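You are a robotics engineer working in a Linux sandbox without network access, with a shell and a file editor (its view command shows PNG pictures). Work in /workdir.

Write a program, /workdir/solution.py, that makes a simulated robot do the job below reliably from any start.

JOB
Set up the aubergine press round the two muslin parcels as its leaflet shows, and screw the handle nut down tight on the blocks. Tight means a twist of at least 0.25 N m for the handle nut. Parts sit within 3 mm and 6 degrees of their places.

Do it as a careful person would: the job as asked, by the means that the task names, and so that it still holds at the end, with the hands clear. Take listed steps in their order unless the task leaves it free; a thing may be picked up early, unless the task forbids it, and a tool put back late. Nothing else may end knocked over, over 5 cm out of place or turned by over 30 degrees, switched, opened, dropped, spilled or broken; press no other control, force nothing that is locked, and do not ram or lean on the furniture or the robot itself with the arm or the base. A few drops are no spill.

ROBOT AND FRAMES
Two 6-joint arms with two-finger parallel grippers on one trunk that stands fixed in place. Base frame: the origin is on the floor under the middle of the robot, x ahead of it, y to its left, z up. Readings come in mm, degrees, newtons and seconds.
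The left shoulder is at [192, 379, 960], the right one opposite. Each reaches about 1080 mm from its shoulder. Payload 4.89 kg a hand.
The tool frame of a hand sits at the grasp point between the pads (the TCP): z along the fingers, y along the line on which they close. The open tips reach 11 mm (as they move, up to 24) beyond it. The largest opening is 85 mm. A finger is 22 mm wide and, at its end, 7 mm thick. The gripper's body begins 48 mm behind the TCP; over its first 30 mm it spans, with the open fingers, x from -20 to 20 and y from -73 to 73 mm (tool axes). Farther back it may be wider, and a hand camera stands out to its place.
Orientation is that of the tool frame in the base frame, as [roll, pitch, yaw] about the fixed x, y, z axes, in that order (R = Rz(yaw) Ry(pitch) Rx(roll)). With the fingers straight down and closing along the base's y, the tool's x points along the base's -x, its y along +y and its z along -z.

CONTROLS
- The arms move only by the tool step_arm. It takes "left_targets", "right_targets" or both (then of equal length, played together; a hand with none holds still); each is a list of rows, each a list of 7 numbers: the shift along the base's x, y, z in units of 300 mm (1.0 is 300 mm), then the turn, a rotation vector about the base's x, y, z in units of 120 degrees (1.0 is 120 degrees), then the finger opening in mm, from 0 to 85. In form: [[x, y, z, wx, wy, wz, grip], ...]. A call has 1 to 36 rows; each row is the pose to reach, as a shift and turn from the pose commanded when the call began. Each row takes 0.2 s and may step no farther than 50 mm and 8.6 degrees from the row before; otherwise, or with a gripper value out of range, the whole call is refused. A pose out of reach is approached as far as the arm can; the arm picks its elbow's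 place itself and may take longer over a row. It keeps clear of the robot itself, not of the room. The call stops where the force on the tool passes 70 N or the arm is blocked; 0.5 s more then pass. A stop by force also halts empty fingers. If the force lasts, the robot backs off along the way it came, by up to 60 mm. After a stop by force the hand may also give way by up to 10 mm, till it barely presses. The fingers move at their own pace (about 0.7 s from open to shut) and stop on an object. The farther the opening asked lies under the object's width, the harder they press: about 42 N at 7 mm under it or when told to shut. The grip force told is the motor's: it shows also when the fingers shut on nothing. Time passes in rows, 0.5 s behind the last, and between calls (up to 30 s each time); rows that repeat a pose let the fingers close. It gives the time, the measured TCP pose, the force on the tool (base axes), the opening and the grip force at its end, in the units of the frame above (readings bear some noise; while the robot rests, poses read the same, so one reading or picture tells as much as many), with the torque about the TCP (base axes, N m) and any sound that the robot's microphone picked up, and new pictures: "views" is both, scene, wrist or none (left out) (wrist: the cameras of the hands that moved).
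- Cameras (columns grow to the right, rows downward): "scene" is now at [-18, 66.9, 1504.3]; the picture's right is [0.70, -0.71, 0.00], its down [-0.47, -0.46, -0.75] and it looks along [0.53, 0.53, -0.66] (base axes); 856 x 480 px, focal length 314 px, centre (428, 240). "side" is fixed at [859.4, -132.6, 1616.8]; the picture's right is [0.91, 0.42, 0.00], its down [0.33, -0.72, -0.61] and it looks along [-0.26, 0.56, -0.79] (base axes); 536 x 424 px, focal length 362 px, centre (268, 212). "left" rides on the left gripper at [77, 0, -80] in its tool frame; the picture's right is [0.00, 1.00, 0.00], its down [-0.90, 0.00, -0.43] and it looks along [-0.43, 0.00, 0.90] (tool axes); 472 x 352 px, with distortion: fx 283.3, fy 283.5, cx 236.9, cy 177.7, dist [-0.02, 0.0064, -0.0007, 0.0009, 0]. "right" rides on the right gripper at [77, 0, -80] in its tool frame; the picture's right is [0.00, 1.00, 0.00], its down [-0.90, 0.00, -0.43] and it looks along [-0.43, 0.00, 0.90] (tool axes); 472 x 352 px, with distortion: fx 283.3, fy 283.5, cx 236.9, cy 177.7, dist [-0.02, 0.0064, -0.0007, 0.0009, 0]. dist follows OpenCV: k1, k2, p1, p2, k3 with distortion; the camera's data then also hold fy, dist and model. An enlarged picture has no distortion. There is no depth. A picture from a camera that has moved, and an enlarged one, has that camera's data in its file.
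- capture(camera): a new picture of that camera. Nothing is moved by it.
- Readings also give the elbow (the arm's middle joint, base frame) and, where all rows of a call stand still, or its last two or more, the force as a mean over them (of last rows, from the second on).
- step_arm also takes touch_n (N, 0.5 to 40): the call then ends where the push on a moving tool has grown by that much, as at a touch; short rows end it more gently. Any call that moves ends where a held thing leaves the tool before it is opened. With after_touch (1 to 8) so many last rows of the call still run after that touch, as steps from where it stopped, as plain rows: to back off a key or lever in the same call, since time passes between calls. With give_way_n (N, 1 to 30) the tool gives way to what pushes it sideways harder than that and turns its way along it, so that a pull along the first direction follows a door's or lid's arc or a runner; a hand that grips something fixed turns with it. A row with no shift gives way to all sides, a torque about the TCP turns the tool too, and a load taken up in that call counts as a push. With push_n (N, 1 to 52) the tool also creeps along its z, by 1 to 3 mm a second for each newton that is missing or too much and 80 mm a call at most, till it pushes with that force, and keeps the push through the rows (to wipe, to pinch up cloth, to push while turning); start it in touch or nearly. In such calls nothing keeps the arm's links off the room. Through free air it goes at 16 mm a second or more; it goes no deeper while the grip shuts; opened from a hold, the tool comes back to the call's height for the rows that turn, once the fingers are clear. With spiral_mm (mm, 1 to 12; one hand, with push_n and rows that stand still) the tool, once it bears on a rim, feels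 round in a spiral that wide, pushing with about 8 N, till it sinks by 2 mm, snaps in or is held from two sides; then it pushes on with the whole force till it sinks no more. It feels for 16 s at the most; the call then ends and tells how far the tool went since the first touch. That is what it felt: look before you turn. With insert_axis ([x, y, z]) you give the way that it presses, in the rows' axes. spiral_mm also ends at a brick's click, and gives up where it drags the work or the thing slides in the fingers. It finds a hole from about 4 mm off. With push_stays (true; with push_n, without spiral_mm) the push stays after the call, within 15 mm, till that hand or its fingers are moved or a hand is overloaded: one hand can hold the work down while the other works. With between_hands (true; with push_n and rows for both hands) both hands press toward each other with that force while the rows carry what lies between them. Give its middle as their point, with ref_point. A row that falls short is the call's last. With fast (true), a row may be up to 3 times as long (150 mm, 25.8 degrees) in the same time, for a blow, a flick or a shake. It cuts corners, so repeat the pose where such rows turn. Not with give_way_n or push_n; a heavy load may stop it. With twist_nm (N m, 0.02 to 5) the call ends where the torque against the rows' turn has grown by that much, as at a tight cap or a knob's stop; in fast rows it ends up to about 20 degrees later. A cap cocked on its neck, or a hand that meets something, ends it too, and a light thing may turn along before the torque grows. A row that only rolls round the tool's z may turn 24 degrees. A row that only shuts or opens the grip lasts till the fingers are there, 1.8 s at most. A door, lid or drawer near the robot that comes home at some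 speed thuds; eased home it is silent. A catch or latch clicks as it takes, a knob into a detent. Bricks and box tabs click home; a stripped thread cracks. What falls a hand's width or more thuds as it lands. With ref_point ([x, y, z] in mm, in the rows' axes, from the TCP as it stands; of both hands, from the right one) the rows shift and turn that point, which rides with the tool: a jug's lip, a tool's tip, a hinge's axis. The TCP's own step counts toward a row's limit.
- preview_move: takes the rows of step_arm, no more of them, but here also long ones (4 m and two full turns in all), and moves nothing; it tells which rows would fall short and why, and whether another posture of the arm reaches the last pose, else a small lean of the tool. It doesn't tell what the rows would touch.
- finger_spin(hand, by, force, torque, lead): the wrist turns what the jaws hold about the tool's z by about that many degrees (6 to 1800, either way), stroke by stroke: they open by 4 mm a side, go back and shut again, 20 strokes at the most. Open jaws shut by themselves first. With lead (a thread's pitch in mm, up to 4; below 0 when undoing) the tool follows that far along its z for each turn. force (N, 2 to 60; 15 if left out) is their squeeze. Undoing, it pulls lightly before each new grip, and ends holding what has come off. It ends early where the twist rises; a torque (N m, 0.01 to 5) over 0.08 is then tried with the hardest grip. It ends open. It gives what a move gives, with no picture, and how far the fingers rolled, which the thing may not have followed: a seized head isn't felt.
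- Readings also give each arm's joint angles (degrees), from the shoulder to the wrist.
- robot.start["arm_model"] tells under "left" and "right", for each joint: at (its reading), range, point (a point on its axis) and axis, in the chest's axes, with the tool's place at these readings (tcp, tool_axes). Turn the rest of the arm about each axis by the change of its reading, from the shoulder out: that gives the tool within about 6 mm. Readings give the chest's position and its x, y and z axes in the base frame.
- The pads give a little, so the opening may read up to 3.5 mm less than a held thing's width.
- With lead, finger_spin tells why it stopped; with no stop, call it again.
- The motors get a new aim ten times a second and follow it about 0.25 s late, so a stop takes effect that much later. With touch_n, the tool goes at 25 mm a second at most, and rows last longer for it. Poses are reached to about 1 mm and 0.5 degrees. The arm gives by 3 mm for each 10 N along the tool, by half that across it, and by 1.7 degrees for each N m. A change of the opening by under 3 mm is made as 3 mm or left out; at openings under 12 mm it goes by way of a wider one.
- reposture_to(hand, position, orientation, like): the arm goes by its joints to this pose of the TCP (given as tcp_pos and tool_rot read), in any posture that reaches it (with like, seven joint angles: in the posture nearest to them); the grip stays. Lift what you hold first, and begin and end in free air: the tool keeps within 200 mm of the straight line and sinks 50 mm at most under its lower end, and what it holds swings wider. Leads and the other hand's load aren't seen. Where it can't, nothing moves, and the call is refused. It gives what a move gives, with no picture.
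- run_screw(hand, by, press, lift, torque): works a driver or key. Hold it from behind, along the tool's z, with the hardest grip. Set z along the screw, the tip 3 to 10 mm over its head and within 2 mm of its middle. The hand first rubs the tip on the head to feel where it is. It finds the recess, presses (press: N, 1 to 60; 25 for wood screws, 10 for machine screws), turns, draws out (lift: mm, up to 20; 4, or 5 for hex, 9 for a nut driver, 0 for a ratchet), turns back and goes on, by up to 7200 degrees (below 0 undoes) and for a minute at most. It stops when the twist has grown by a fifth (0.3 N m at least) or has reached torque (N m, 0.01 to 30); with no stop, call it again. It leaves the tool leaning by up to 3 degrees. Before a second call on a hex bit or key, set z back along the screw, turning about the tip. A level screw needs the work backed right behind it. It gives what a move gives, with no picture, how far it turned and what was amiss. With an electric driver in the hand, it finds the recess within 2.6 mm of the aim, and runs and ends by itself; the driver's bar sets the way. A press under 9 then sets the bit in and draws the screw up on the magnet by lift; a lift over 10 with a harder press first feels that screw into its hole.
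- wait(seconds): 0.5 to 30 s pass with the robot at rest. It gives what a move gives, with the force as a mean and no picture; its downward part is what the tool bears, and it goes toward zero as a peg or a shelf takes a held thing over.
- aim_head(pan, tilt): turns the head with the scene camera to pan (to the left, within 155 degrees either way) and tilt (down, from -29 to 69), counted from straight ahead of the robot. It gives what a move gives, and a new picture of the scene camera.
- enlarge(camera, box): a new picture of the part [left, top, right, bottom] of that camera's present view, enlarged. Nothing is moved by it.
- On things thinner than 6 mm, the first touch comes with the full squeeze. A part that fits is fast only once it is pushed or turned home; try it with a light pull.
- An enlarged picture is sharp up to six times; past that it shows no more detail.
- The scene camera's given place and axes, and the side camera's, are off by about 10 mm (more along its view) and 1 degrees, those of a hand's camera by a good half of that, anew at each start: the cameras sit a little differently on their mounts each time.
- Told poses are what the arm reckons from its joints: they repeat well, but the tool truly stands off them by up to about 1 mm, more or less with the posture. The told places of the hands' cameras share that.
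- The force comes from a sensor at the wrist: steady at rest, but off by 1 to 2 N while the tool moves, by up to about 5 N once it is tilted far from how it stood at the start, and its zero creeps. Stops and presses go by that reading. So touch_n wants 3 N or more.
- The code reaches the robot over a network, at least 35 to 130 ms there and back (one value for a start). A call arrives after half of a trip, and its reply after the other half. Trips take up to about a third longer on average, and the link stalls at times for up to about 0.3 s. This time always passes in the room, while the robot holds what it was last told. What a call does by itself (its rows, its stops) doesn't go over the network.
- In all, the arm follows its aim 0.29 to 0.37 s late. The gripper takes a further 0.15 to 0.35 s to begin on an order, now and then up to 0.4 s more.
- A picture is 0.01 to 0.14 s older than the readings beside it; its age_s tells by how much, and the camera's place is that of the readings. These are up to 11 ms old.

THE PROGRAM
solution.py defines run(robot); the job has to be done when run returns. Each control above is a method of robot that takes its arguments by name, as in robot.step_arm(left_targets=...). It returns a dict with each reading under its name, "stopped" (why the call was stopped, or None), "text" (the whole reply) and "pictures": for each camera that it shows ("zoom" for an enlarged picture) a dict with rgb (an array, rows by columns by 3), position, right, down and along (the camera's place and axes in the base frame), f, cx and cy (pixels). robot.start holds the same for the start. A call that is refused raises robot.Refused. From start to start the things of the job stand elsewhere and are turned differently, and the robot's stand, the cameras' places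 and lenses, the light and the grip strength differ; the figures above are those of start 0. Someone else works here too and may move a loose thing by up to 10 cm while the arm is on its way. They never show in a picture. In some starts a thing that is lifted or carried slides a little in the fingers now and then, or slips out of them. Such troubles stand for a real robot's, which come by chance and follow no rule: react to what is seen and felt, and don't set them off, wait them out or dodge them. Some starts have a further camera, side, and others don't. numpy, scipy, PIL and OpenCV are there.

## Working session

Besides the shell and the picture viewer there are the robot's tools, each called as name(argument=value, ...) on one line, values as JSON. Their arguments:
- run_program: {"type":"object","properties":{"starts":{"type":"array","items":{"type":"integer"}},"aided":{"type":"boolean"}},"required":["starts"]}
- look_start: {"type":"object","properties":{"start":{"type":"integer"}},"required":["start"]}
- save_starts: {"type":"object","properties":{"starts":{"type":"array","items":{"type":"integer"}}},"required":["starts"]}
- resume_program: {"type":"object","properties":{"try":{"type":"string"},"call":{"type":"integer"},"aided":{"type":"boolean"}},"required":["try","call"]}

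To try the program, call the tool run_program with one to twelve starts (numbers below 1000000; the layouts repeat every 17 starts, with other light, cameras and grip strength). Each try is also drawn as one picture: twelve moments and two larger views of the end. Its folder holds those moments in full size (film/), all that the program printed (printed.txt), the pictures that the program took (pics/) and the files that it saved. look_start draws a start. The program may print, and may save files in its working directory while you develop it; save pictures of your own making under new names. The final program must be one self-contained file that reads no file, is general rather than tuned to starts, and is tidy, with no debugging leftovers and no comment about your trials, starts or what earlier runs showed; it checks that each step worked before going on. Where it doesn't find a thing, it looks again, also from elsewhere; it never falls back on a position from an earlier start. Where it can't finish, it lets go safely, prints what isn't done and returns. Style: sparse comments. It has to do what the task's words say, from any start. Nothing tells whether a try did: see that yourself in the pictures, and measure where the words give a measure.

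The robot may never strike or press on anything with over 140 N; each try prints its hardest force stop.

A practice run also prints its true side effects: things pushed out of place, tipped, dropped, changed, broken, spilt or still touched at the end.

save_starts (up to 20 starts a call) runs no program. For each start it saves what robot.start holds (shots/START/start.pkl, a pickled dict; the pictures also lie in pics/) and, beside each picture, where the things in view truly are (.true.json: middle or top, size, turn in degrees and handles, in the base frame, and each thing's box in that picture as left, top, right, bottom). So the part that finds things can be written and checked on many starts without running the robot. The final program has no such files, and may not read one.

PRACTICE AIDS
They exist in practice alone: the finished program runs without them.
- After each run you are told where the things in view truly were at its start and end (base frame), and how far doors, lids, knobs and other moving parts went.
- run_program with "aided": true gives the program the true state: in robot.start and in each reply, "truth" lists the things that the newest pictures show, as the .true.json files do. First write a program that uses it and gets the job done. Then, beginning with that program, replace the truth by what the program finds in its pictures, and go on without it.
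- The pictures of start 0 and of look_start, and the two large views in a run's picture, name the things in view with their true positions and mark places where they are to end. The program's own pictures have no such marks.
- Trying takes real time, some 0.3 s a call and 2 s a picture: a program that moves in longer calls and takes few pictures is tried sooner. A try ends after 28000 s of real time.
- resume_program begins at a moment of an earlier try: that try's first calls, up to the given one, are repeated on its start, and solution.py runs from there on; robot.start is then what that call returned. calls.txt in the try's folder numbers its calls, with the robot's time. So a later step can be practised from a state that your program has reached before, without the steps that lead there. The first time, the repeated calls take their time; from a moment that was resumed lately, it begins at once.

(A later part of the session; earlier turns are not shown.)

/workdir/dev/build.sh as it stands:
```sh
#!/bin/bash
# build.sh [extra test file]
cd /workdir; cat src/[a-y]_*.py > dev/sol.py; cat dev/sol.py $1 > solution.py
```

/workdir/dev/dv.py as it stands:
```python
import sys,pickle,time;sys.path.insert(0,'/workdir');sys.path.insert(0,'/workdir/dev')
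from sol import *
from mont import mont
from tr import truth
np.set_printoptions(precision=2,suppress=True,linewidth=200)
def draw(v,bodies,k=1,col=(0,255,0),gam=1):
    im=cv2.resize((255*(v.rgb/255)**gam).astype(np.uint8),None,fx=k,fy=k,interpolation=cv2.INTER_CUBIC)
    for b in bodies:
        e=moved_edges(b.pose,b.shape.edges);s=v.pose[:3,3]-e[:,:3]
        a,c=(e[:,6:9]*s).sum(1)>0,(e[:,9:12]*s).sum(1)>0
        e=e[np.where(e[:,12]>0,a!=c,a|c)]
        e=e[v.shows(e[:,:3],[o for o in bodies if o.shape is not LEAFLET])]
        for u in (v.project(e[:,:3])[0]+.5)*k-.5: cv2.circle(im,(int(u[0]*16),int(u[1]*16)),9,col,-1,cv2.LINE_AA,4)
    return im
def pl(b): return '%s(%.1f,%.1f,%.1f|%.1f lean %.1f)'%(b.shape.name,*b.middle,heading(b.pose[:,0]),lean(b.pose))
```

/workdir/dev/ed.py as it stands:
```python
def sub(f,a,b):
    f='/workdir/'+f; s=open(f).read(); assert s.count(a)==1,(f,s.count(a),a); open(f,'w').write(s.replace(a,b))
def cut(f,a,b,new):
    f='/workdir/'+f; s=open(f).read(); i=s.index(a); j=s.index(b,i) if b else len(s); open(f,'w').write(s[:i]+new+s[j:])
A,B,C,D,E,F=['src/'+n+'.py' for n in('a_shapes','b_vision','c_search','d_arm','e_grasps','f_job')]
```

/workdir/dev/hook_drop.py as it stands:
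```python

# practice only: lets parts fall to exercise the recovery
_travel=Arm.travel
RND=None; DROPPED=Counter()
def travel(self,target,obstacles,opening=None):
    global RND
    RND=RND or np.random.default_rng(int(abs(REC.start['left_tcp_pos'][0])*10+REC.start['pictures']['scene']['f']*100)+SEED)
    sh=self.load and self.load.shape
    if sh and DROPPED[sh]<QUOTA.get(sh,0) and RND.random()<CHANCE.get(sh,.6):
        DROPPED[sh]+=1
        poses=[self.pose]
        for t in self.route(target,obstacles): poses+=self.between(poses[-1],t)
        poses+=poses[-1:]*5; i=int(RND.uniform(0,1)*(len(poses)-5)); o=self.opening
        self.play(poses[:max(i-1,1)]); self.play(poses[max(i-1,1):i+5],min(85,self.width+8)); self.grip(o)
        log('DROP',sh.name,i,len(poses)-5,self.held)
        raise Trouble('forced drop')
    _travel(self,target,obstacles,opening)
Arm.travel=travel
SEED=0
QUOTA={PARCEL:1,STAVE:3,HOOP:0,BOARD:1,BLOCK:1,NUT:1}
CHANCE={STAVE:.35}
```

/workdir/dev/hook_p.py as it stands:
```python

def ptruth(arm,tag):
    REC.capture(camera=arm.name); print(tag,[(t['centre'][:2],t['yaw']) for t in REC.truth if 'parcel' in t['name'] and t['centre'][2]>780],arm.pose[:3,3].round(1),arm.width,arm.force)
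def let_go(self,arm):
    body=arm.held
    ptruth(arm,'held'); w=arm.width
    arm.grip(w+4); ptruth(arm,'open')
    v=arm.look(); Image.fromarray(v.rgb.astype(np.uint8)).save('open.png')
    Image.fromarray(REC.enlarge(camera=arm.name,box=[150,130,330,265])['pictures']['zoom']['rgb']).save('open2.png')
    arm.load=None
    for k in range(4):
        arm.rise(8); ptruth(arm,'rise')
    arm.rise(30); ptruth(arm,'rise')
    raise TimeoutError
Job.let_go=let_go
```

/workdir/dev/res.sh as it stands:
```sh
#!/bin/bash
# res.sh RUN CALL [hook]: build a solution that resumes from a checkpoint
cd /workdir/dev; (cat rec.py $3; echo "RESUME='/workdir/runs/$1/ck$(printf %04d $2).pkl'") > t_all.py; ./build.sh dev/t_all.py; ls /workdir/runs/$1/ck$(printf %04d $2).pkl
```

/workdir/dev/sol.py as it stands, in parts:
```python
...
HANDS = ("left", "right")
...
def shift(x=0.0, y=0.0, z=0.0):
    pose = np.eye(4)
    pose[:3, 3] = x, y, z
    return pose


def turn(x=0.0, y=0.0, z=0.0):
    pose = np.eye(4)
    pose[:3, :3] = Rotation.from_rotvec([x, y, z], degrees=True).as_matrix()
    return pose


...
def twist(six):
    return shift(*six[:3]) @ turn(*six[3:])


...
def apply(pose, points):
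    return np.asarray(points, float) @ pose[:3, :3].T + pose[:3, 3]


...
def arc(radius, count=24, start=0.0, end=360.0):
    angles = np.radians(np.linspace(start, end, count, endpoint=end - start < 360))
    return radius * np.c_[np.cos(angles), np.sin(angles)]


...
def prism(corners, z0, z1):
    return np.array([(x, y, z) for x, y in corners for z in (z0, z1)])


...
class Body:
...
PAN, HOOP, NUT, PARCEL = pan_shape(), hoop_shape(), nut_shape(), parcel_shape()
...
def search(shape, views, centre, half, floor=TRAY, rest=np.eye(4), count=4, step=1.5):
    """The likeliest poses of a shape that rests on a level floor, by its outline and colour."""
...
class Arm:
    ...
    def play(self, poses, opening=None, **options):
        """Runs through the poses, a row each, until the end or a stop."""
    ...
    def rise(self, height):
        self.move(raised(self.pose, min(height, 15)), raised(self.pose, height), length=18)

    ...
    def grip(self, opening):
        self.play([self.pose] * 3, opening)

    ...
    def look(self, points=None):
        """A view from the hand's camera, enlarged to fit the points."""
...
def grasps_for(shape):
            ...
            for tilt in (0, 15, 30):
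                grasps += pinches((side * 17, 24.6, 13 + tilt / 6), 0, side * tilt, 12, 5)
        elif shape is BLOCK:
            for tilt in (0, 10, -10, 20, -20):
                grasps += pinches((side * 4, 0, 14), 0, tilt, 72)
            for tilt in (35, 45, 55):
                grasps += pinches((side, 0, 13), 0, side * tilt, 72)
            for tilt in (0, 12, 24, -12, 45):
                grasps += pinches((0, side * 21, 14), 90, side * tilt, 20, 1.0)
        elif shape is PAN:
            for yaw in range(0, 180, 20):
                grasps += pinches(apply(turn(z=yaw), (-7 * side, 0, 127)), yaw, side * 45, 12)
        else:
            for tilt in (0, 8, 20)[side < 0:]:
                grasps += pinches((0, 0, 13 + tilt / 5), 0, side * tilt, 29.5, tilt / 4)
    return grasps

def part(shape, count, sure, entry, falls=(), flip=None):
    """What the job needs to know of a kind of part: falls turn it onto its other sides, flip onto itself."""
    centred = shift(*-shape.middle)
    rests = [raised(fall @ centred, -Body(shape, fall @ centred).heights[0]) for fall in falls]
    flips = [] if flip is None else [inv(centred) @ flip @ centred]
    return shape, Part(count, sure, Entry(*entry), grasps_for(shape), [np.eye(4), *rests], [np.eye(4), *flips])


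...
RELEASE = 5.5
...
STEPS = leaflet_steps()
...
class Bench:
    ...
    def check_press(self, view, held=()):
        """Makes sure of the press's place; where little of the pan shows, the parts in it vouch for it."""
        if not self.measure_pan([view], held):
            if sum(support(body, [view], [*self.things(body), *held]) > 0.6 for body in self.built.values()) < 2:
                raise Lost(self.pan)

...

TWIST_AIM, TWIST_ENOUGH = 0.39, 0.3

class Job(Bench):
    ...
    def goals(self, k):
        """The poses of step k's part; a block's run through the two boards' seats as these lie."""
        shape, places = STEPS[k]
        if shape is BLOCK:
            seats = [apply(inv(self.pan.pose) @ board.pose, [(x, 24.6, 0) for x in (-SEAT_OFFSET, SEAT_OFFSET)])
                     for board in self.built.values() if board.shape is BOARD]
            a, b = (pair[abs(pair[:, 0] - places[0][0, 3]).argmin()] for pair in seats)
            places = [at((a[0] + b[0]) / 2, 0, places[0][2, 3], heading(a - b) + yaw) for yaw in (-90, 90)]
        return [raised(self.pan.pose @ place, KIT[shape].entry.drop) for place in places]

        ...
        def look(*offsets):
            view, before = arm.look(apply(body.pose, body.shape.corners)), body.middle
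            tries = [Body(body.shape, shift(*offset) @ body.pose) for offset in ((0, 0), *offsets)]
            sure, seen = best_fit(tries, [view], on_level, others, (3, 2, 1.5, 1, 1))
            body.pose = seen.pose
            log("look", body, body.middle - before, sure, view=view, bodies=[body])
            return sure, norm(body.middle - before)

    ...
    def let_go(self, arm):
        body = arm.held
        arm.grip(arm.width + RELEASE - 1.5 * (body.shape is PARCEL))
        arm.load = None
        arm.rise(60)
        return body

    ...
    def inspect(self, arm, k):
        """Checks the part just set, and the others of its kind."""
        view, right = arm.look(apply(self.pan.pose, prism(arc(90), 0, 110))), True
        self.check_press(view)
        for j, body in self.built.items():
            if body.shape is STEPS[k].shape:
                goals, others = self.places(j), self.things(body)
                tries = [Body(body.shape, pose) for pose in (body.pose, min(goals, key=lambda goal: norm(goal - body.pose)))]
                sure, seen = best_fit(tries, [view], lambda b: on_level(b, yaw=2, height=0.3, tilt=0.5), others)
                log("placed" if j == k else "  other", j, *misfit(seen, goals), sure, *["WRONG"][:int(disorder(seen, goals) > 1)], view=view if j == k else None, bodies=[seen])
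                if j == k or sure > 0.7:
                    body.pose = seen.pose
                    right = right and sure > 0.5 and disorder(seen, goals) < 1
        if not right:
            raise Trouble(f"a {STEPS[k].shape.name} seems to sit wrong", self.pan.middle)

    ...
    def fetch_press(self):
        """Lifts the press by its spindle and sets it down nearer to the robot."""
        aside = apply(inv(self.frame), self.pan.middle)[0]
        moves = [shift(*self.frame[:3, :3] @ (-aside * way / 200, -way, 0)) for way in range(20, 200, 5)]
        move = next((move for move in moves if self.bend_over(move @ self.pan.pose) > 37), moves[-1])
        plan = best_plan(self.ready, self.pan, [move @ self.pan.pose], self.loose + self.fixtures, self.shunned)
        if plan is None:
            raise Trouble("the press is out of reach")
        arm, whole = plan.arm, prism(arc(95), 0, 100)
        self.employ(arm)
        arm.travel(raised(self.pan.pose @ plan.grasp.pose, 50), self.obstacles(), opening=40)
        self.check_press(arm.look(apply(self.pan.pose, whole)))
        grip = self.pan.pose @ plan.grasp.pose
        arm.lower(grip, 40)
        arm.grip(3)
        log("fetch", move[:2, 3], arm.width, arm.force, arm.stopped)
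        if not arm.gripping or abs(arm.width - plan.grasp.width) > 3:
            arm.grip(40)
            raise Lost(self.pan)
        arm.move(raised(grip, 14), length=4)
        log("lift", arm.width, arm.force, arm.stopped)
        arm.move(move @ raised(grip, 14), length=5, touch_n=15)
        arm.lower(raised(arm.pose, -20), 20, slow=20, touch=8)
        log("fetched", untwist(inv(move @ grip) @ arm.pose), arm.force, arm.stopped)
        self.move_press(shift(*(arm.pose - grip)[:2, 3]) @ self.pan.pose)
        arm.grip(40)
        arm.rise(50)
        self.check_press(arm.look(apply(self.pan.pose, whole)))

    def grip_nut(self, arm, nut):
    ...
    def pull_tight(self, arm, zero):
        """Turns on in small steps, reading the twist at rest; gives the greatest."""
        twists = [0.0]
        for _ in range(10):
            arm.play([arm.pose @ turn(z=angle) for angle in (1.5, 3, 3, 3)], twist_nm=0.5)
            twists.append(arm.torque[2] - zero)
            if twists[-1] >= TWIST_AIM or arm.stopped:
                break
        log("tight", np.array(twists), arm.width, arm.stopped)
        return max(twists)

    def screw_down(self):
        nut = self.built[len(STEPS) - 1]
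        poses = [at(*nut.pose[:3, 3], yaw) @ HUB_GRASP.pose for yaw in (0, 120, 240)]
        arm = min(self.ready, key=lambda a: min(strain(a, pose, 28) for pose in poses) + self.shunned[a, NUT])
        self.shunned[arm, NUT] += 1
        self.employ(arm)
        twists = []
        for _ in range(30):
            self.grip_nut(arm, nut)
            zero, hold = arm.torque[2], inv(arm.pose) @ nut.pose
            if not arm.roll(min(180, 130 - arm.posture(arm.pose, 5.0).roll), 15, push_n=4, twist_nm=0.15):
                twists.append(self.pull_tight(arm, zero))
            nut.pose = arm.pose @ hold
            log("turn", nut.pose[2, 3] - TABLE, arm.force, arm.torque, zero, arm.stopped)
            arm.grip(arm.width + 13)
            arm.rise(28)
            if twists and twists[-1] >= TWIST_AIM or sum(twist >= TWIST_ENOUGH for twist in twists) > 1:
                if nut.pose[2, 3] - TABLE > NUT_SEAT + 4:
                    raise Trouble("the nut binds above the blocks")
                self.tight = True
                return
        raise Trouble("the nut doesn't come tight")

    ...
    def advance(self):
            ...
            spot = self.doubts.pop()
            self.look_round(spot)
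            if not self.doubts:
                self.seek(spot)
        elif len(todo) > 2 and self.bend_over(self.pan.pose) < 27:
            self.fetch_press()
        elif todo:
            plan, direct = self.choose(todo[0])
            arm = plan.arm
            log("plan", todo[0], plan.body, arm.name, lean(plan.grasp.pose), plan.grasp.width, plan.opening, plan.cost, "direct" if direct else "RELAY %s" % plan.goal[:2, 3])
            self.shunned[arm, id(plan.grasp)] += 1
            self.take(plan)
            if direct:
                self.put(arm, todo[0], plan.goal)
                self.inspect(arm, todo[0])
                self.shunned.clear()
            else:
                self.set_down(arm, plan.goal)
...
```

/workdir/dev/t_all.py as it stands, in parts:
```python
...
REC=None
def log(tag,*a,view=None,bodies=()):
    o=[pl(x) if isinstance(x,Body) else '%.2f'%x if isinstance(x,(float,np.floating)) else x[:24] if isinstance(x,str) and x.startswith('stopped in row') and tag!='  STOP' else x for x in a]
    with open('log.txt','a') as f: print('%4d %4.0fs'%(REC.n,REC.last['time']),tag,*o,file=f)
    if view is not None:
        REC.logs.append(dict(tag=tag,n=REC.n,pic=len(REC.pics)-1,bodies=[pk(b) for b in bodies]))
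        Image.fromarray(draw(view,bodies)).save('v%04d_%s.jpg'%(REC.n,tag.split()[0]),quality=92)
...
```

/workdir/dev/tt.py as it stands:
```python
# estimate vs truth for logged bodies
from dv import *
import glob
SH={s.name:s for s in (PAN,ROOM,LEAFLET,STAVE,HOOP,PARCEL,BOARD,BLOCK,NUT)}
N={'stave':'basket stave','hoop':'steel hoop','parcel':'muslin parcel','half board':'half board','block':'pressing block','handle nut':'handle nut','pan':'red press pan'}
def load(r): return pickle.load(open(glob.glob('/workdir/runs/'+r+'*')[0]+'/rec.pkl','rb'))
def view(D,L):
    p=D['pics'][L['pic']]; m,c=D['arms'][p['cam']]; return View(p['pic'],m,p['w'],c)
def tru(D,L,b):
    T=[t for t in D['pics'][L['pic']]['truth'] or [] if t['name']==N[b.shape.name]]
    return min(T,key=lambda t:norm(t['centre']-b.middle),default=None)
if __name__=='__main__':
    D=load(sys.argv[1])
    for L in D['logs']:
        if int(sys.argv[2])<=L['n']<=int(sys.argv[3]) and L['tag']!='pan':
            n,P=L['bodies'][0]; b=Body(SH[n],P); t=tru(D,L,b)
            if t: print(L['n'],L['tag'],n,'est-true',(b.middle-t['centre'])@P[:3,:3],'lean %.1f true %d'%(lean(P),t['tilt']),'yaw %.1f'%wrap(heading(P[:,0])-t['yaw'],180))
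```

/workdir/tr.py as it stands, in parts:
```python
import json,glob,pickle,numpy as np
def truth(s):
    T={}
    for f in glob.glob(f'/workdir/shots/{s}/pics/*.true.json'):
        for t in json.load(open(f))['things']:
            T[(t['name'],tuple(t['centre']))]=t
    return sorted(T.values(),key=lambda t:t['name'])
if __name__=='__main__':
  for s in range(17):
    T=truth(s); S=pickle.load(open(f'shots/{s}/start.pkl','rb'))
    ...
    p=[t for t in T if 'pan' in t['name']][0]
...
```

View /workdir/m0.png

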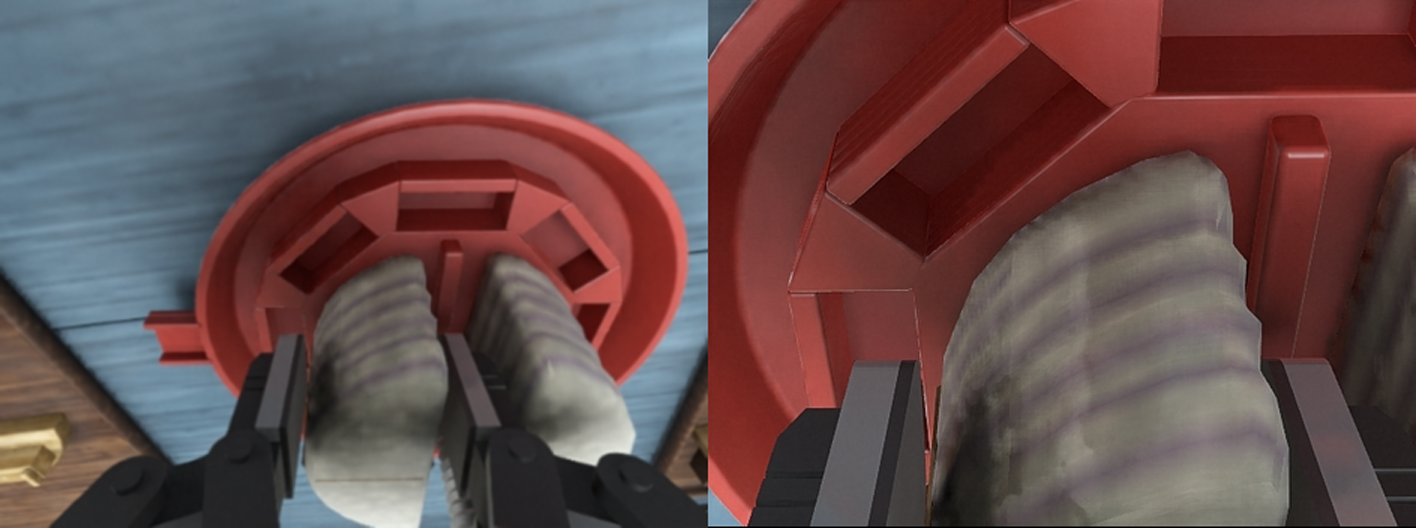

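```bash
cd /workdir/dev; cat > z6.py <<'EOF'
from tt import *
E={}
for r in sorted(glob.glob('/workdir/runs/0[12][0789]_*')):
    r=r.split('/')[-1]
    if r[:3] not in('018','019','020'): continue
    D=load(r)
    for L in D['logs']:
        if L['tag'] in('placed','look'):
            n,P=L['bodies'][0]; b=Body(SH[n],P); t=tru(D,L,b)
            if t and norm(t['centre']-b.middle)<6: E.setdefault((n,L['tag']),[]).append((b.middle-t['centre'])@P[:3,:3])
for k in sorted(E): print(k,len(E[k]),np.mean(E[k],0).round(2),np.std(E[k],0).round(2))
EOF
python z6.py; grep -n "parcel" -i ../tr.py | head; python - <<'EOF'
import json,glob
f=sorted(glob.glob('/workdir/shots/0/pics/*.true.json'))
T=json.load(open(f[0])); T=T if isinstance(T,list) else list(T.values())[0]
for g in f:
    T=json.load(open(g))
    for t in (T if isinstance(T,list) else T.get('things',[])):
        if 'parcel' in t['name'] or 'pan' in t['name']: print(t)
    break
EOF
```

```text
('block', 'look') 28 [-0.19  0.48 -0.03] [0.57 0.61 0.09]
('block', 'placed') 14 [-0.25  0.2  -0.5 ] [0.5  0.76 0.02]
('half board', 'look') 36 [ 0.2  -0.42  0.05] [0.64 0.67 0.15]
('half board', 'placed') 14 [ 0.03 -0.26 -0.38] [0.62 0.65 0.11]
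('hoop', 'look') 14 [0.06 0.06 0.5 ] [0.63 0.38 0.  ]
('hoop', 'placed') 7 [ 0.08 -0.32  0.52] [0.68 0.86 0.44]
('parcel', 'look') 40 [ 0.14  0.04 -0.05] [0.73 0.57 0.  ]
('parcel', 'placed') 19 [ 0.13  0.38 -0.51] [0.68 0.77 0.06]
('stave', 'look') 165 [ 0.23  0.12 -0.02] [0.78 0.77 0.14]
('stave', 'placed') 69 [ 0.24 -0.01 -0.49] [0.83 0.83 0.01]
{'name': 'red press pan', 'centre': [696.0, 438.0, 813.0], 'size': [173.0, 190.0, 146.0], 'yaw': -39.0, 'tilt': 0, 'foot_top_z': [740.0, 886.0], 'box': [11, 264, 73, 309]}
{'name': 'muslin parcel', 'centre': [907.0, 367.0, 771.0], 'size': [86.0, 36.0, 52.0], 'yaw': -43.0, 'tilt': 0, 'foot_top_z': [745.0, 797.0]}
{'name': 'muslin parcel', 'centre': [992.0, 287.0, 771.0], 'size': [86.0, 36.0, 52.0], 'yaw': -43.0, 'tilt': 0, 'foot_top_z': [745.0, 797.0]}
```

View /workdir/start0/pics/000_scene.png

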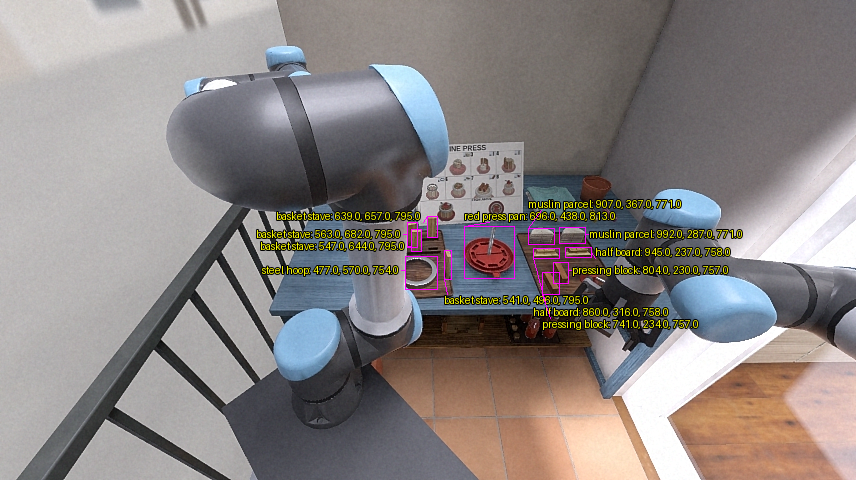

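```bash
cd /workdir/dev; cat > z7.py <<'EOF'
import re,glob,sys,numpy as np
from collections import defaultdict
S=defaultdict(list)
for f in sorted(sum((glob.glob(f'/workdir/runs/{r}*/log.txt') for r in sys.argv[1:]),[])):
    sh=None
    for l in open(f):
        w=l.split()
        if len(w)<4: continue
        if w[2]=='plan': sh=w[4].split('(')[0]
        if w[2] in('seat','placed','other'):
            m=re.search(r'\[(.*?)\] (\S+) (?:height (\S+) )?(\S+)',l); o=np.array(m[1].split(),float)
            if w[2]=='seat' and float(m[3])>4: continue
            S[sh,w[2]].append((np.hypot(*o[:2]),float(m[2]),float(m[4])))
for k in sorted(S):
    a=np.array(S[k]); print(k,len(a),'off',np.percentile(a[:,0],[50,75,90,100]).round(1),'ang',np.percentile(a[:,1],[50,90,100]).round(1),'sup',np.percentile(a[:,2],[0,10,50]).round(2))
EOF
python z7.py 019 020 024
```

```text
('block', 'other') 11 off [1.1 1.6 1.8 1.8] ang [0.9 1.2 1.7] sup [0.77 0.84 0.87]
('block', 'placed') 22 off [0.6 1.  1.1 1.6] ang [0.5 1.2 2.3] sup [0.77 0.83 0.92]
('block', 'seat') 22 off [0.6 0.7 1.  1. ] ang [0.3 0.5 0.7] sup [0.76 0.78 0.83]
('half', 'other') 11 off [0.4 0.9 1.1 1.3] ang [0.3 0.6 1.6] sup [0.86 0.88 0.92]
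('half', 'placed') 22 off [0.5 0.6 0.9 1. ] ang [0.4 0.6 0.8] sup [0.77 0.79 0.88]
('half', 'seat') 23 off [0.6 0.8 1.  2.7] ang [0.3 0.4 0.4] sup [0.68 0.74 0.85]
('handle', 'placed') 11 off [0.6 0.8 0.9 2.4] ang [0.2 0.3 0.4] sup [0.74 0.76 0.79]
('handle', 'seat') 12 off [0.4 0.6 2.  2.2] ang [0.2 0.3 0.4] sup [0.59 0.61 0.66]
('hoop', 'placed') 11 off [1.  1.  1.2 1.3] ang [0.2 0.4 0.5] sup [0.92 0.93 0.95]
('hoop', 'seat') 11 off [0.5 0.7 0.9 1.2] ang [0.2 0.4 0.6] sup [0.91 0.92 0.96]
('parcel', 'other') 13 off [0.9 1.4 1.7 2.4] ang [0.7 1.4 2.8] sup [0.71 0.72 0.83]
('parcel', 'placed') 27 off [0.6 0.8 1.  1.4] ang [0.5 0.9 2.6] sup [0.87 0.9  0.96]
('parcel', 'seat') 27 off [0.4 0.7 0.9 1. ] ang [0.3 0.7 1.1] sup [0.6  0.76 0.89]
('stave', 'other') 344 off [0.7 1.  1.2 2.2] ang [0.5 1.1 1.8] sup [0.1  0.73 0.88]
('stave', 'placed') 101 off [0.4 0.7 0.7 1.6] ang [0.3 0.7 3.4] sup [0.65 0.82 0.92]
('stave', 'seat') 101 off [0.5 0.7 0.9 2.6] ang [0.3 0.5 3.4] sup [0.41 0.71 0.82]
```

```bash
cd /workdir/runs; for d in 019* 020* 024*; do grep -E " plan 1[34] | (placed|other) 1[34] " $d/log.txt | awk '{ if ($3=="plan") printf "%s %s w%s | ",$(NF-5),$(NF-4),$(NF-3); else { $1="";$2=""; printf "%s | ",$0 } } END {if (NR) print ""}' | sed -E 's/ +/ /g'; done
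```

```text
right 0.00 w20 | placed 13 [ 0.15 -0.16 -0.01] 0.16 0.88 | right 0.00 w72 | other 13 [-0.48 0.13 0.04] 0.28 0.84 | placed 14 [ 0.92 -0.53 -0.01] 0.71 0.79 | 
right 0.00 w20 | placed 13 [ 0.98 -0.33 -0.02] 0.14 0.97 | right 10.00 w72 | other 13 [ 0.95 -0.34 -0.03] 0.14 0.88 | placed 14 [ 0.01 -1.18 -0.04] 1.06 0.77 | 
right 0.00 w20 | placed 13 [ 0.23 -0.31 0. ] 1.14 0.87 | right 10.00 w72 | other 13 [ 0.6 -0.91 -0.01] 1.18 0.87 | placed 14 [-0.42 0.42 -0. ] 0.41 0.83 | 
right 0.00 w72 | placed 13 [-0.29 -0.99 -0.02] 0.32 0.98 | right 10.00 w72 | other 13 [ 0.02 -1.18 -0.02] 0.93 0.87 | placed 14 [ 0.13 -0.48 0.02] 2.29 0.86 | 
right 0.00 w20 | right 0.00 w20 | placed 13 [-1.08 -0.36 0.02] 0.34 0.90 | right 0.00 w20 | other 13 [ 0.06 -1.48 0.01] 0.31 0.89 | placed 14 [ 0.02 -0.06 0.01] 0.23 0.91 | 
right 0.00 w20 | placed 13 [ 0.2 0.19 -0.01] 0.73 0.95 | right 0.00 w20 | other 13 [ 0.68 -1.63 -0.01] 1.70 0.90 | placed 14 [ 0.37 -0.59 -0. ] 0.99 0.92 | 
right 0.00 w72 | placed 13 [0.57 0.75 0.02] 0.25 0.90 | right 0.00 w20 | other 13 [1.14 1.38 0.02] 0.39 0.77 | placed 14 [ 0.17 0.66 -0.01] 0.08 0.88 | 
right 0.00 w72 | placed 13 [0.04 0.58 0.01] 1.20 0.95 | right 10.00 w72 | other 13 [0.08 0.15 0.05] 0.90 0.94 | placed 14 [ 0.31 -0.96 0.04] 0.80 0.96 | 
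right 0.00 w72 | placed 13 [ 0.11 -0.01 0.01] 0.42 0.83 | right 0.00 w20 | other 13 [-0.73 -0.72 0.03] 0.32 0.85 | placed 14 [-0.1 0.14 0.03] 0.18 0.96 | 
right 10.00 w72 | placed 13 [ 0.38 -0.02 0.01] 0.53 0.92 | right 0.00 w20 | other 13 [ 1.75 -0.42 0. ] 1.06 0.86 | placed 14 [ 0.13 -1.6 0.02] 0.99 0.92 | 
right 0.00 w20 | placed 13 [ 0.05 0.11 -0.01] 1.26 0.92 | right 0.00 w72 | other 13 [-0.87 0.51 -0.02] 0.90 0.91 | placed 14 [-0.18 0.09 0.01] 0.43 0.98 | 
```

```bash
cd /workdir/runs; for s in 32 30 28; do echo == $s; grep -E " (nut|turn|tight) " 024_start$s/log.txt | tail -8 | sed -E 's/ +/ /g'; done; cd ../dev; cat > z7b.py <<'EOF'
from tt import *
for r in ('024_start32','024_start30'):
    D=load(r); C=D['calls']
    for n,k,kw,o in C:
        if kw.get('twist_nm')==.5 or kw.get('twist_nm')==.15 and o['stopped']:
            a=[x for x in HANDS if x+'_targets' in kw][0]
            print(n,o[a+'_tool_rot'][2],o[a+'_tcp_pos'],o[a+'_force'],o[a+'_torque'],o[a+'_gripper_width'],o[a+'_gripper_force'])
    print()
EOF
python z7b.py
```

```text
== 32
 406 801s nut [-0.32 0.12 0.09 -0. 0. -0.28] 125.94 0.73
 409 809s turn 125.15 [-1.9 -2.8 1.5] [ 0.02 -0.22 0.01] -0.03 None
 413 814s nut [-0.31 -0.62 -0.08 0. -0. -0.12] 125.07 0.70
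 426 836s tight [0. 0.08 0.12 0.09 0.24 0.3 0.33 0.35 0.26 0.28 0.23] 30.00 None
 426 836s turn 123.87 [-2.7 -1.9 1. ] [0.09 0.2 0.24] 0.01 None
 430 841s nut [-0.55 0.04 -0.06 -0.02 0.01 29.1 ] 123.80 0.71
 443 864s tight [0. 0.12 0.16 0.21 0.32 0.35 0.37 0.36 0.34 0.24 0.26] 30.00 None
 443 864s turn 123.40 [ 0.9 -1.5 1. ] [0.28 0.02 0.26] 0.00 None
== 30
 355 713s turn 128.03 [-2.6 -2.7 2.3] [-0.05 -0.11 0.06] 0.01 None
 359 719s nut [-0.57 0.01 -0.4 -0. -0. 0.28] 127.63 0.71
 362 727s turn 127.02 [ 1.9 -2.7 3.4] [-0.04 0.24 0.07] 0.07 None
 366 733s nut [-0.43 -0.12 0.1 -0. -0. -0.28] 127.12 0.72
 369 741s turn 125.94 [ 0.4 -4.9 3. ] [-0.11 0.12 0.06] 0.03 None
 373 747s nut [-0.22 -0.24 -0.38 0. -0. 0.01] 125.56 0.75
 386 771s tight [0. 0.2 0.25 0.19 0.16 0.11 0. 0.14 0.22 0.38 0.41] 29.50 None
 386 771s turn 124.86 [ 0.6 0.2 -0.6] [-0.15 -0.13 0.44] 0.03 None
== 28
 378 765s turn 126.45 [ 0.8 -3.5 3.4] [-0.1 -0.1 0.06] -0.01 None
 382 771s nut [ 0.08 0.06 -0.24 -0. 0. -0. ] 126.22 0.73
 385 779s turn 125.62 [ 1.6 -2. 3.6] [-0.34 -0.01 0.04] -0.02 None
 389 786s nut [-0.54 0.16 -0.23 -0.02 -0. 0.38] 125.41 0.70
 392 794s turn 124.40 [ 0.8 -3.1 3.6] [ 0.19 -0.19 0.14] 0.06 None
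 396 800s nut [ 0.24 0.05 -0. -0. -0. -0.15] 124.40 0.76
 406 817s tight [0. 0.12 0.01 0.09 0.19 0.21 0.32 0.39] 29.20 None
 406 817s turn 124.20 [0.2 0.6 0. ] [-0.08 0.07 0.38] -0.01 None
416 172.6 [813.7, -27.6, 900.0] [-0.8, -1.1, 1.8] [0.2, 0.06, -0.07] 28.8 29.0
417 169.8 [813.6, -27.6, 900.0] [0.0, -1.0, 0.4] [0.26, -0.15, 0.09] 28.8 28.7
418 166.6 [813.6, -27.7, 900.0] [-0.1, -1.6, 1.5] [0.17, 0.05, 0.13] 28.8 28.8
419 163.9 [813.6, -27.7, 900.0] [0.0, -1.9, 1.4] [0.11, 0.15, 0.1] 28.8 29.3
420 160.9 [813.6, -27.7, 900.0] [1.3, -0.7, 0.4] [0.01, 0.1, 0.25] 28.8 28.7
421 158.0 [813.6, -27.7, 900.0] [0.8, -0.9, 0.4] [0.0, 0.15, 0.31] 29.3 28.9
422 155.3 [813.5, -27.6, 899.9] [-0.1, -1.9, 1.2] [0.09, 0.17, 0.34] 29.3 29.2
423 152.1 [813.5, -27.6, 899.9] [0.4, -1.8, 1.2] [0.11, 0.18, 0.36] 29.5 31.1
424 149.1 [813.4, -27.6, 899.9] [1.4, -1.3, 0.4] [0.03, 0.26, 0.27] 29.5 31.1
425 146.1 [813.4, -27.6, 899.9] [0.9, -1.5, 1.1] [0.07, 0.28, 0.29] 30.0 31.5
426 143.1 [813.5, -27.6, 899.8] [-2.7, -1.9, 1.0] [0.09, 0.2, 0.24] 30.0 31.9
433 -9.5 [813.6, -27.5, 899.5] [1.2, -2.1, 0.7] [0.35, 0.07, -0.12] 29.3 30.4
434 -11.9 [813.5, -27.5, 899.5] [0.1, -1.0, 0.7] [0.18, -0.08, 0.12] 29.3 28.8
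435 -15.0 [813.5, -27.5, 899.5] [0.0, -2.2, 0.7] [0.41, -0.02, 0.16] 28.8 29.2
436 -17.8 [813.5, -27.5, 899.5] [0.7, -1.2, 0.9] [0.07, 0.13, 0.21] 28.8 28.7
437 -20.6 [813.4, -27.5, 899.5] [1.1, -1.3, 0.5] [0.15, 0.03, 0.32] 28.8 29.3
438 -23.5 [813.4, -27.5, 899.5] [-0.1, -1.3, 0.7] [0.3, -0.13, 0.35] 29.3 29.1
439 -26.6 [813.3, -27.4, 899.5] [0.6, -1.2, 0.2] [0.29, -0.09, 0.37] 29.3 30.5
440 -29.5 [813.3, -27.4, 899.4] [0.3, -1.2, 0.5] [0.24, -0.1, 0.36] 29.5 31.4
441 -32.6 [813.2, -27.4, 899.4] [0.2, -1.3, 0.0] [0.27, -0.13, 0.34] 29.5 31.9
442 -35.7 [813.1, -27.3, 899.4] [-0.1, -1.3, 1.3] [0.07, 0.14, 0.24] 30.0 32.9
443 -38.7 [813.1, -27.3, 899.4] [0.9, -1.5, 1.0] [0.28, 0.02, 0.26] 30.0 32.5

376 96.4 [821.1, -109.9, 901.1] [0.9, -0.7, 0.1] [0.08, -0.23, 0.05] 30.0 33.6
377 93.9 [821.1, -109.9, 901.1] [0.7, -0.7, 0.0] [0.09, -0.19, 0.23] 30.0 34.1
378 90.9 [821.0, -109.8, 901.1] [0.4, 0.1, -0.1] [-0.01, 0.01, 0.28] 30.0 34.2
379 87.9 [821.0, -109.8, 901.1] [-0.4, -0.1, 1.1] [0.02, 0.22, 0.22] 30.0 33.5
380 84.8 [820.9, -109.7, 901.1] [0.3, 0.6, 0.8] [-0.11, 0.22, 0.19] 29.5 33.6
381 81.7 [820.9, -109.6, 901.0] [-0.6, -0.1, 0.6] [-0.02, -0.11, 0.14] 29.5 32.4
382 78.6 [820.9, -109.6, 901.1] [0.8, -0.1, -0.2] [0.04, 0.25, 0.03] 29.3 31.6
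383 75.8 [820.9, -109.6, 901.1] [-0.1, 0.1, 0.7] [-0.06, -0.01, 0.17] 28.8 31.0
384 73.0 [820.9, -109.4, 901.1] [1.2, -0.3, -0.6] [0.04, -0.08, 0.25] 29.3 31.2
385 70.1 [820.9, -109.2, 901.3] [0.9, 0.1, -0.3] [-0.07, -0.06, 0.41] 29.3 31.4
386 67.3 [820.9, -109.2, 901.3] [0.6, 0.2, -0.6] [-0.15, -0.13, 0.44] 29.5 32.3
```

```bash
cd /workdir/dev; grep "=== ck" ../runs/024_start32/log.txt | tail -2; cat > hook_n.py <<'EOF'

def pull_tight(self, arm, zero):
    o=[]
    for k in range(24):
        arm.play([arm.pose @ turn(z=angle) for angle in (1.5, 3, 3, 3)], twist_nm=0.5)
        t=arm.torque[2]-zero; s=arm.stopped
        REC.capture(camera=arm.name)
        o.append('%.2f/%.1f/%s%s'%(t,arm.width,[x['yaw'] for x in REC.truth if 'pan' in x['name']],'S' if s else ''))
    print(*o); return 1
Job.pull_tight=pull_tight
EOF
./res.sh 024_start32 $(grep "=== ck" ../runs/024_start32/log.txt | tail -1 | awk '{print $1}') hook_n.py
```

```text
 311  619s === ck 15
 326  648s === ck 16
/workdir/runs/024_start32/ck0326.pkl
```

resume_program(try="024_start32", call=326, aided=true)

```text
start 32: the program ran to its end; ended at 877 s after 148 calls; force stops 0; side effects: none; picture: runs/026_start32/film.png
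truly, at the start (base frame, mm): red press pan middle [859.0, -27.0, 813.0], turned -179.0 degrees; basket stave middle [841.0, 323.0, 795.0], turned -88.0 degrees; basket stave middle [885.0, 263.0, 795.0], turned -88.0 degrees; basket stave middle [944.0, 192.0, 795.0], turned -76.0 degrees; basket stave middle [876.0, 157.0, 795.0], turned 114.0 degrees; basket stave middle [879.0, 208.0, 795.0], turned -83.0 degrees; basket stave middle [987.0, 272.0, 790.0], turned -90.0 degrees; basket stave middle [915.0, 205.0, 795.0], turned -88.0 degrees; basket stave middle [766.0, 128.0, 795.0], turned -64.0 degrees; steel hoop middle [728.0, 254.0, 754.0], turned 106.0 degrees; muslin parcel middle [882.0, -241.0, 771.0], turned -89.0 degrees; half board middle [813.0, -242.0, 758.0], turned -89.0 degrees; pressing block middle [711.0, -209.0, 757.0], turned -89.0 degrees; muslin parcel middle [883.0, -357.0, 771.0], turned -89.0 degrees; half board middle [814.0, -358.0, 758.0], turned -89.0 degrees; pressing block middle [712.0, -261.0, 757.0], turned -89.0 degrees
truly, at the end (base frame, mm): red press pan middle [818.0, -21.0, 813.0], turned 151.0 degrees; basket stave middle [763.0, -43.0, 802.0], turned 106.0 degrees; basket stave middle [768.0, -2.0, 802.0], turned -119.0 degrees; basket stave middle [866.0, -14.0, 802.0], turned -74.0 degrees; basket stave middle [787.0, -76.0, 802.0], turned 150.0 degrees; basket stave middle [862.0, -55.0, 802.0], turned -120.0 degrees; basket stave middle [799.0, 24.0, 802.0], turned -164.0 degrees; basket stave middle [841.0, 19.0, 802.0], turned -29.0 degrees; basket stave middle [829.0, -80.0, 802.0], turned -164.0 degrees; steel hoop middle [814.0, -28.0, 845.0], turned -103.0 degrees; muslin parcel middle [801.0,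 -51.0, 792.0], turned 151.0 degrees; half board middle [802.0, -53.0, 831.0], turned 151.0 degrees; pressing block middle [831.0, -38.0, 852.0], turned -29.0 degrees; muslin parcel middle [826.0, -5.0, 792.0], turned -29.0 degrees; half board middle [828.0, -6.0, 831.0], turned -30.0 degrees; pressing block middle [800.0, -21.0, 852.0], turned -31.0 degrees
0.00/28.8/[166.0] 0.10/28.8/[166.0] 0.15/28.8/[166.0] 0.19/28.8/[166.0] 0.31/29.3/[166.0] 0.37/29.3/[166.0] 0.30/29.3/[166.0] 0.35/29.5/[166.0] 0.21/29.5/[166.0] 0.23/30.0/[166.0] 0.08/30.0/[166.0] 0.16/30.0/[166.0] 0.25/29.5/[166.0] 0.53/30.0/[166.0] 0.59/30.0/[166.0] 0.73/30.4/[166.0] 0.85/30.4/[165.0] 0.95/30.4/[163.0] 0.85/30.4/[161.0] 0.84/30.4/[159.0] 0.95/30.4/[157.0] 0.80/30.4/[155.0] 0.78/30.4/[152.0] 0.85/30.4/[151.0]
stave x8 1.2/1; hoop x1 0.6/0; parcel x2 1.3/0; half b x2 1.5/1; block x2 1.7/2
tight 16 t=877 []
```

```bash
cd /workdir/dev; grep -c SOUND ../runs/026_start32/log.txt; cat > z2.py <<'EOF'
from ed import *
sub(F,"TWIST_AIM, TWIST_ENOUGH = 0.39, 0.3","TWIST_AIM, TWIST_ENOUGH = 0.46, 0.36")
sub(F,'''        """Turns on in small steps, reading the twist at rest; gives the greatest."""
        twists = [0.0]
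        for _ in range(10):''','''        """Turns on in small steps, till the fingers bear on the bar if need be; gives the greatest twist."""
        twists = [0.0]
        for _ in range(16):''')
sub(F,"130 - arm.posture","115 - arm.posture")
sub(F,'''        arm.rise(50)
        self.check_press(arm.look(apply(self.pan.pose, whole)))
''','''        arm.rise(50)
        self.doubts.append(self.pan.middle)
''')
sub(F,'''        arm, whole = plan.arm, prism(arc(95), 0, 100)
''','''        arm = plan.arm
''')
sub(F,"apply(self.pan.pose, whole)","apply(self.pan.pose, prism(arc(95), 0, 100))")
sub(F,'''        """The poses of step k's part; a block's run through the two boards' seats as these lie."""
        shape, places = STEPS[k]
''','''        """The poses of step k's part.

        A parcel's leave a finger's room beside the other parcel, a block's run through the boards' seats.
        """
        shape, places = STEPS[k]
        if shape is PARCEL and 1 - k in self.built:
            inward = (inv(self.places(1 - k)[0]) @ self.built[1 - k].pose)[1, 3]
            places = [places[0] @ shift(y=np.clip(-inward, 0, 0.8))]
''')
sub(F,"arm.grip(arm.width + RELEASE - 1.5 * (body.shape is PARCEL))","arm.grip(arm.width + (3.3 if body.shape is PARCEL else RELEASE))")
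sub(F,'''                tries = [Body(body.shape, pose) for pose in (body.pose, min(goals, key=lambda goal: norm(goal - body.pose)))]
''','''                poses = [body.pose, min(goals, key=lambda goal: norm(goal - body.pose))]
                poses += [body.pose @ turn(z=yaw) for yaw in (-4, 4) if body.shape is PARCEL]
                tries = [Body(body.shape, pose) for pose in poses]
''')
sub(E,"side * tilt, 20, 1.0)","side * tilt, 20, 2)")
EOF
python z2.py; ./res.sh 024_start31 55 hook_p.py
```

```text
0
/workdir/runs/024_start31/ck0055.pkl
```

resume_program(try="024_start31", call=55, aided=true)

```text
start 31: the program ran to its end; ended at 170 s after 27 calls; force stops 0; side effects: none; picture: runs/027_start31/film.png
truly, at the start (base frame, mm): red press pan middle [763.0, -63.0, 813.0], turned -8.0 degrees; basket stave middle [834.0, 302.0, 795.0], turned -88.0 degrees; basket stave middle [989.0, 216.0, 790.0], turned -129.0 degrees; basket stave middle [803.0, 115.0, 795.0], turned 45.0 degrees; basket stave middle [744.0, 102.0, 795.0], turned 151.0 degrees; basket stave middle [989.0, 270.0, 790.0], turned 176.0 degrees; basket stave middle [907.0, 245.0, 795.0], turned -88.0 degrees; basket stave middle [883.0, 105.0, 795.0], turned -71.0 degrees; basket stave middle [938.0, 132.0, 795.0], turned 73.0 degrees; steel hoop middle [725.0, 208.0, 754.0], turned -88.0 degrees; muslin parcel middle [902.0, -282.0, 771.0], turned -87.0 degrees; half board middle [832.0, -285.0, 758.0], turned -87.0 degrees; pressing block middle [667.0, -318.0, 757.0], turned 175.0 degrees; muslin parcel middle [908.0, -408.0, 771.0], turned -75.0 degrees; half board middle [837.0, -401.0, 758.0], turned -87.0 degrees; pressing block middle [731.0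, -323.0, 757.0], turned 148.0 degrees
truly, at the end (base frame, mm): red press pan middle [763.0, -63.0, 813.0], turned -8.0 degrees; basket stave middle [834.0, 302.0, 795.0], turned -88.0 degrees; basket stave middle [989.0, 216.0, 790.0], turned -129.0 degrees; basket stave middle [803.0, 115.0, 795.0], turned 45.0 degrees; basket stave middle [744.0, 102.0, 795.0], turned 151.0 degrees; basket stave middle [989.0, 270.0, 790.0], turned 176.0 degrees; basket stave middle [907.0, 245.0, 795.0], turned -88.0 degrees; basket stave middle [883.0, 105.0, 795.0], turned -71.0 degrees; basket stave middle [938.0, 132.0, 795.0], turned 73.0 degrees; steel hoop middle [725.0, 208.0, 754.0], turned -88.0 degrees; muslin parcel middle [760.0, -81.0, 792.0], turned 171.0 degrees; half board middle [832.0, -285.0, 758.0], turned -87.0 degrees; muslin parcel middle [767.0, -28.0, 792.0], turned -7.0 degrees; pressing parts tray middle [799.0, -345.0, 746.0], turned -87.0 degrees; leaflet middle [1104.0, -57.0, 873.0], turned -87.0 degrees; stave tray middle [793.0, 210.0, 749.0], turned -88.0 degrees
held [([760.0, -81.0], 171.0), ([767.0, -29.0], -9.0)] [782.7 -82.9 813.1] 33.6 [-0.3  0.6  1. ]
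open [([760.0, -81.0], 171.0), ([767.0, -28.0], -7.0)] [782.7 -82.9 813.1] 37.7 [-0.2  0.5  0.2]
rise [([760.0, -81.0], 171.0), ([767.0, -28.0], -7.0)] [782.8 -82.9 821.1] 37.7 [-0.5  0.5 -0.3]
rise [([760.0, -81.0], 171.0), ([767.0, -28.0], -7.0)] [782.6 -83.  829.3] 37.7 [ 0.2  0.5 -0.4]
rise [([760.0, -81.0], 171.0), ([767.0, -28.0], -7.0)] [782.5 -83.  837. ] 37.7 [-0.1  0.7 -0.6]
rise [([760.0, -81.0], 171.0), ([767.0, -28.0], -7.0)] [782.5 -83.1 845. ] 37.7 [-0.5  0.3 -0.3]
rise [([760.0, -81.0], 171.0), ([767.0, -28.0], -7.0)] [782.7 -83.  874.9] 37.7 [-0.5  0.4 -0.5]
Traceback (most recent call last):
  File "solution.py", line 1931, in drive
    t=J.work()
  File "solution.py", line 1816, in work
    self.advance()
    ~~~~~~~~~~~~^^
  File "solution.py", line 1797, in advance
    self.put(arm, todo[0], plan.goal)
    ~~~~~~~~^^^^^^^^^^^^^^^^^^^^^^^^^
  File "solution.py", line 1626, in put
    self.built[k] = Body(shape, raised(self.let_go(arm).pose, -entry.drop))
                                       ~~~~~~~~~~~^^^^^
  File "solution.py", line 1958, in let_go
    raise TimeoutError
TimeoutError
```

```bash
cd /workdir/dev; sed -i 's/^QUOTA=.*/QUOTA={PARCEL:1,STAVE:2,HOOP:1,BOARD:1,BLOCK:1,NUT:1}/; s/^CHANCE=.*/CHANCE={STAVE:.25,PARCEL:.3}/; s/^SEED=.*/SEED=1/' hook_drop.py; cat rec.py hook_drop.py > t_all.py; ./build.sh dev/t_all.py
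```

```text
(no output)
```

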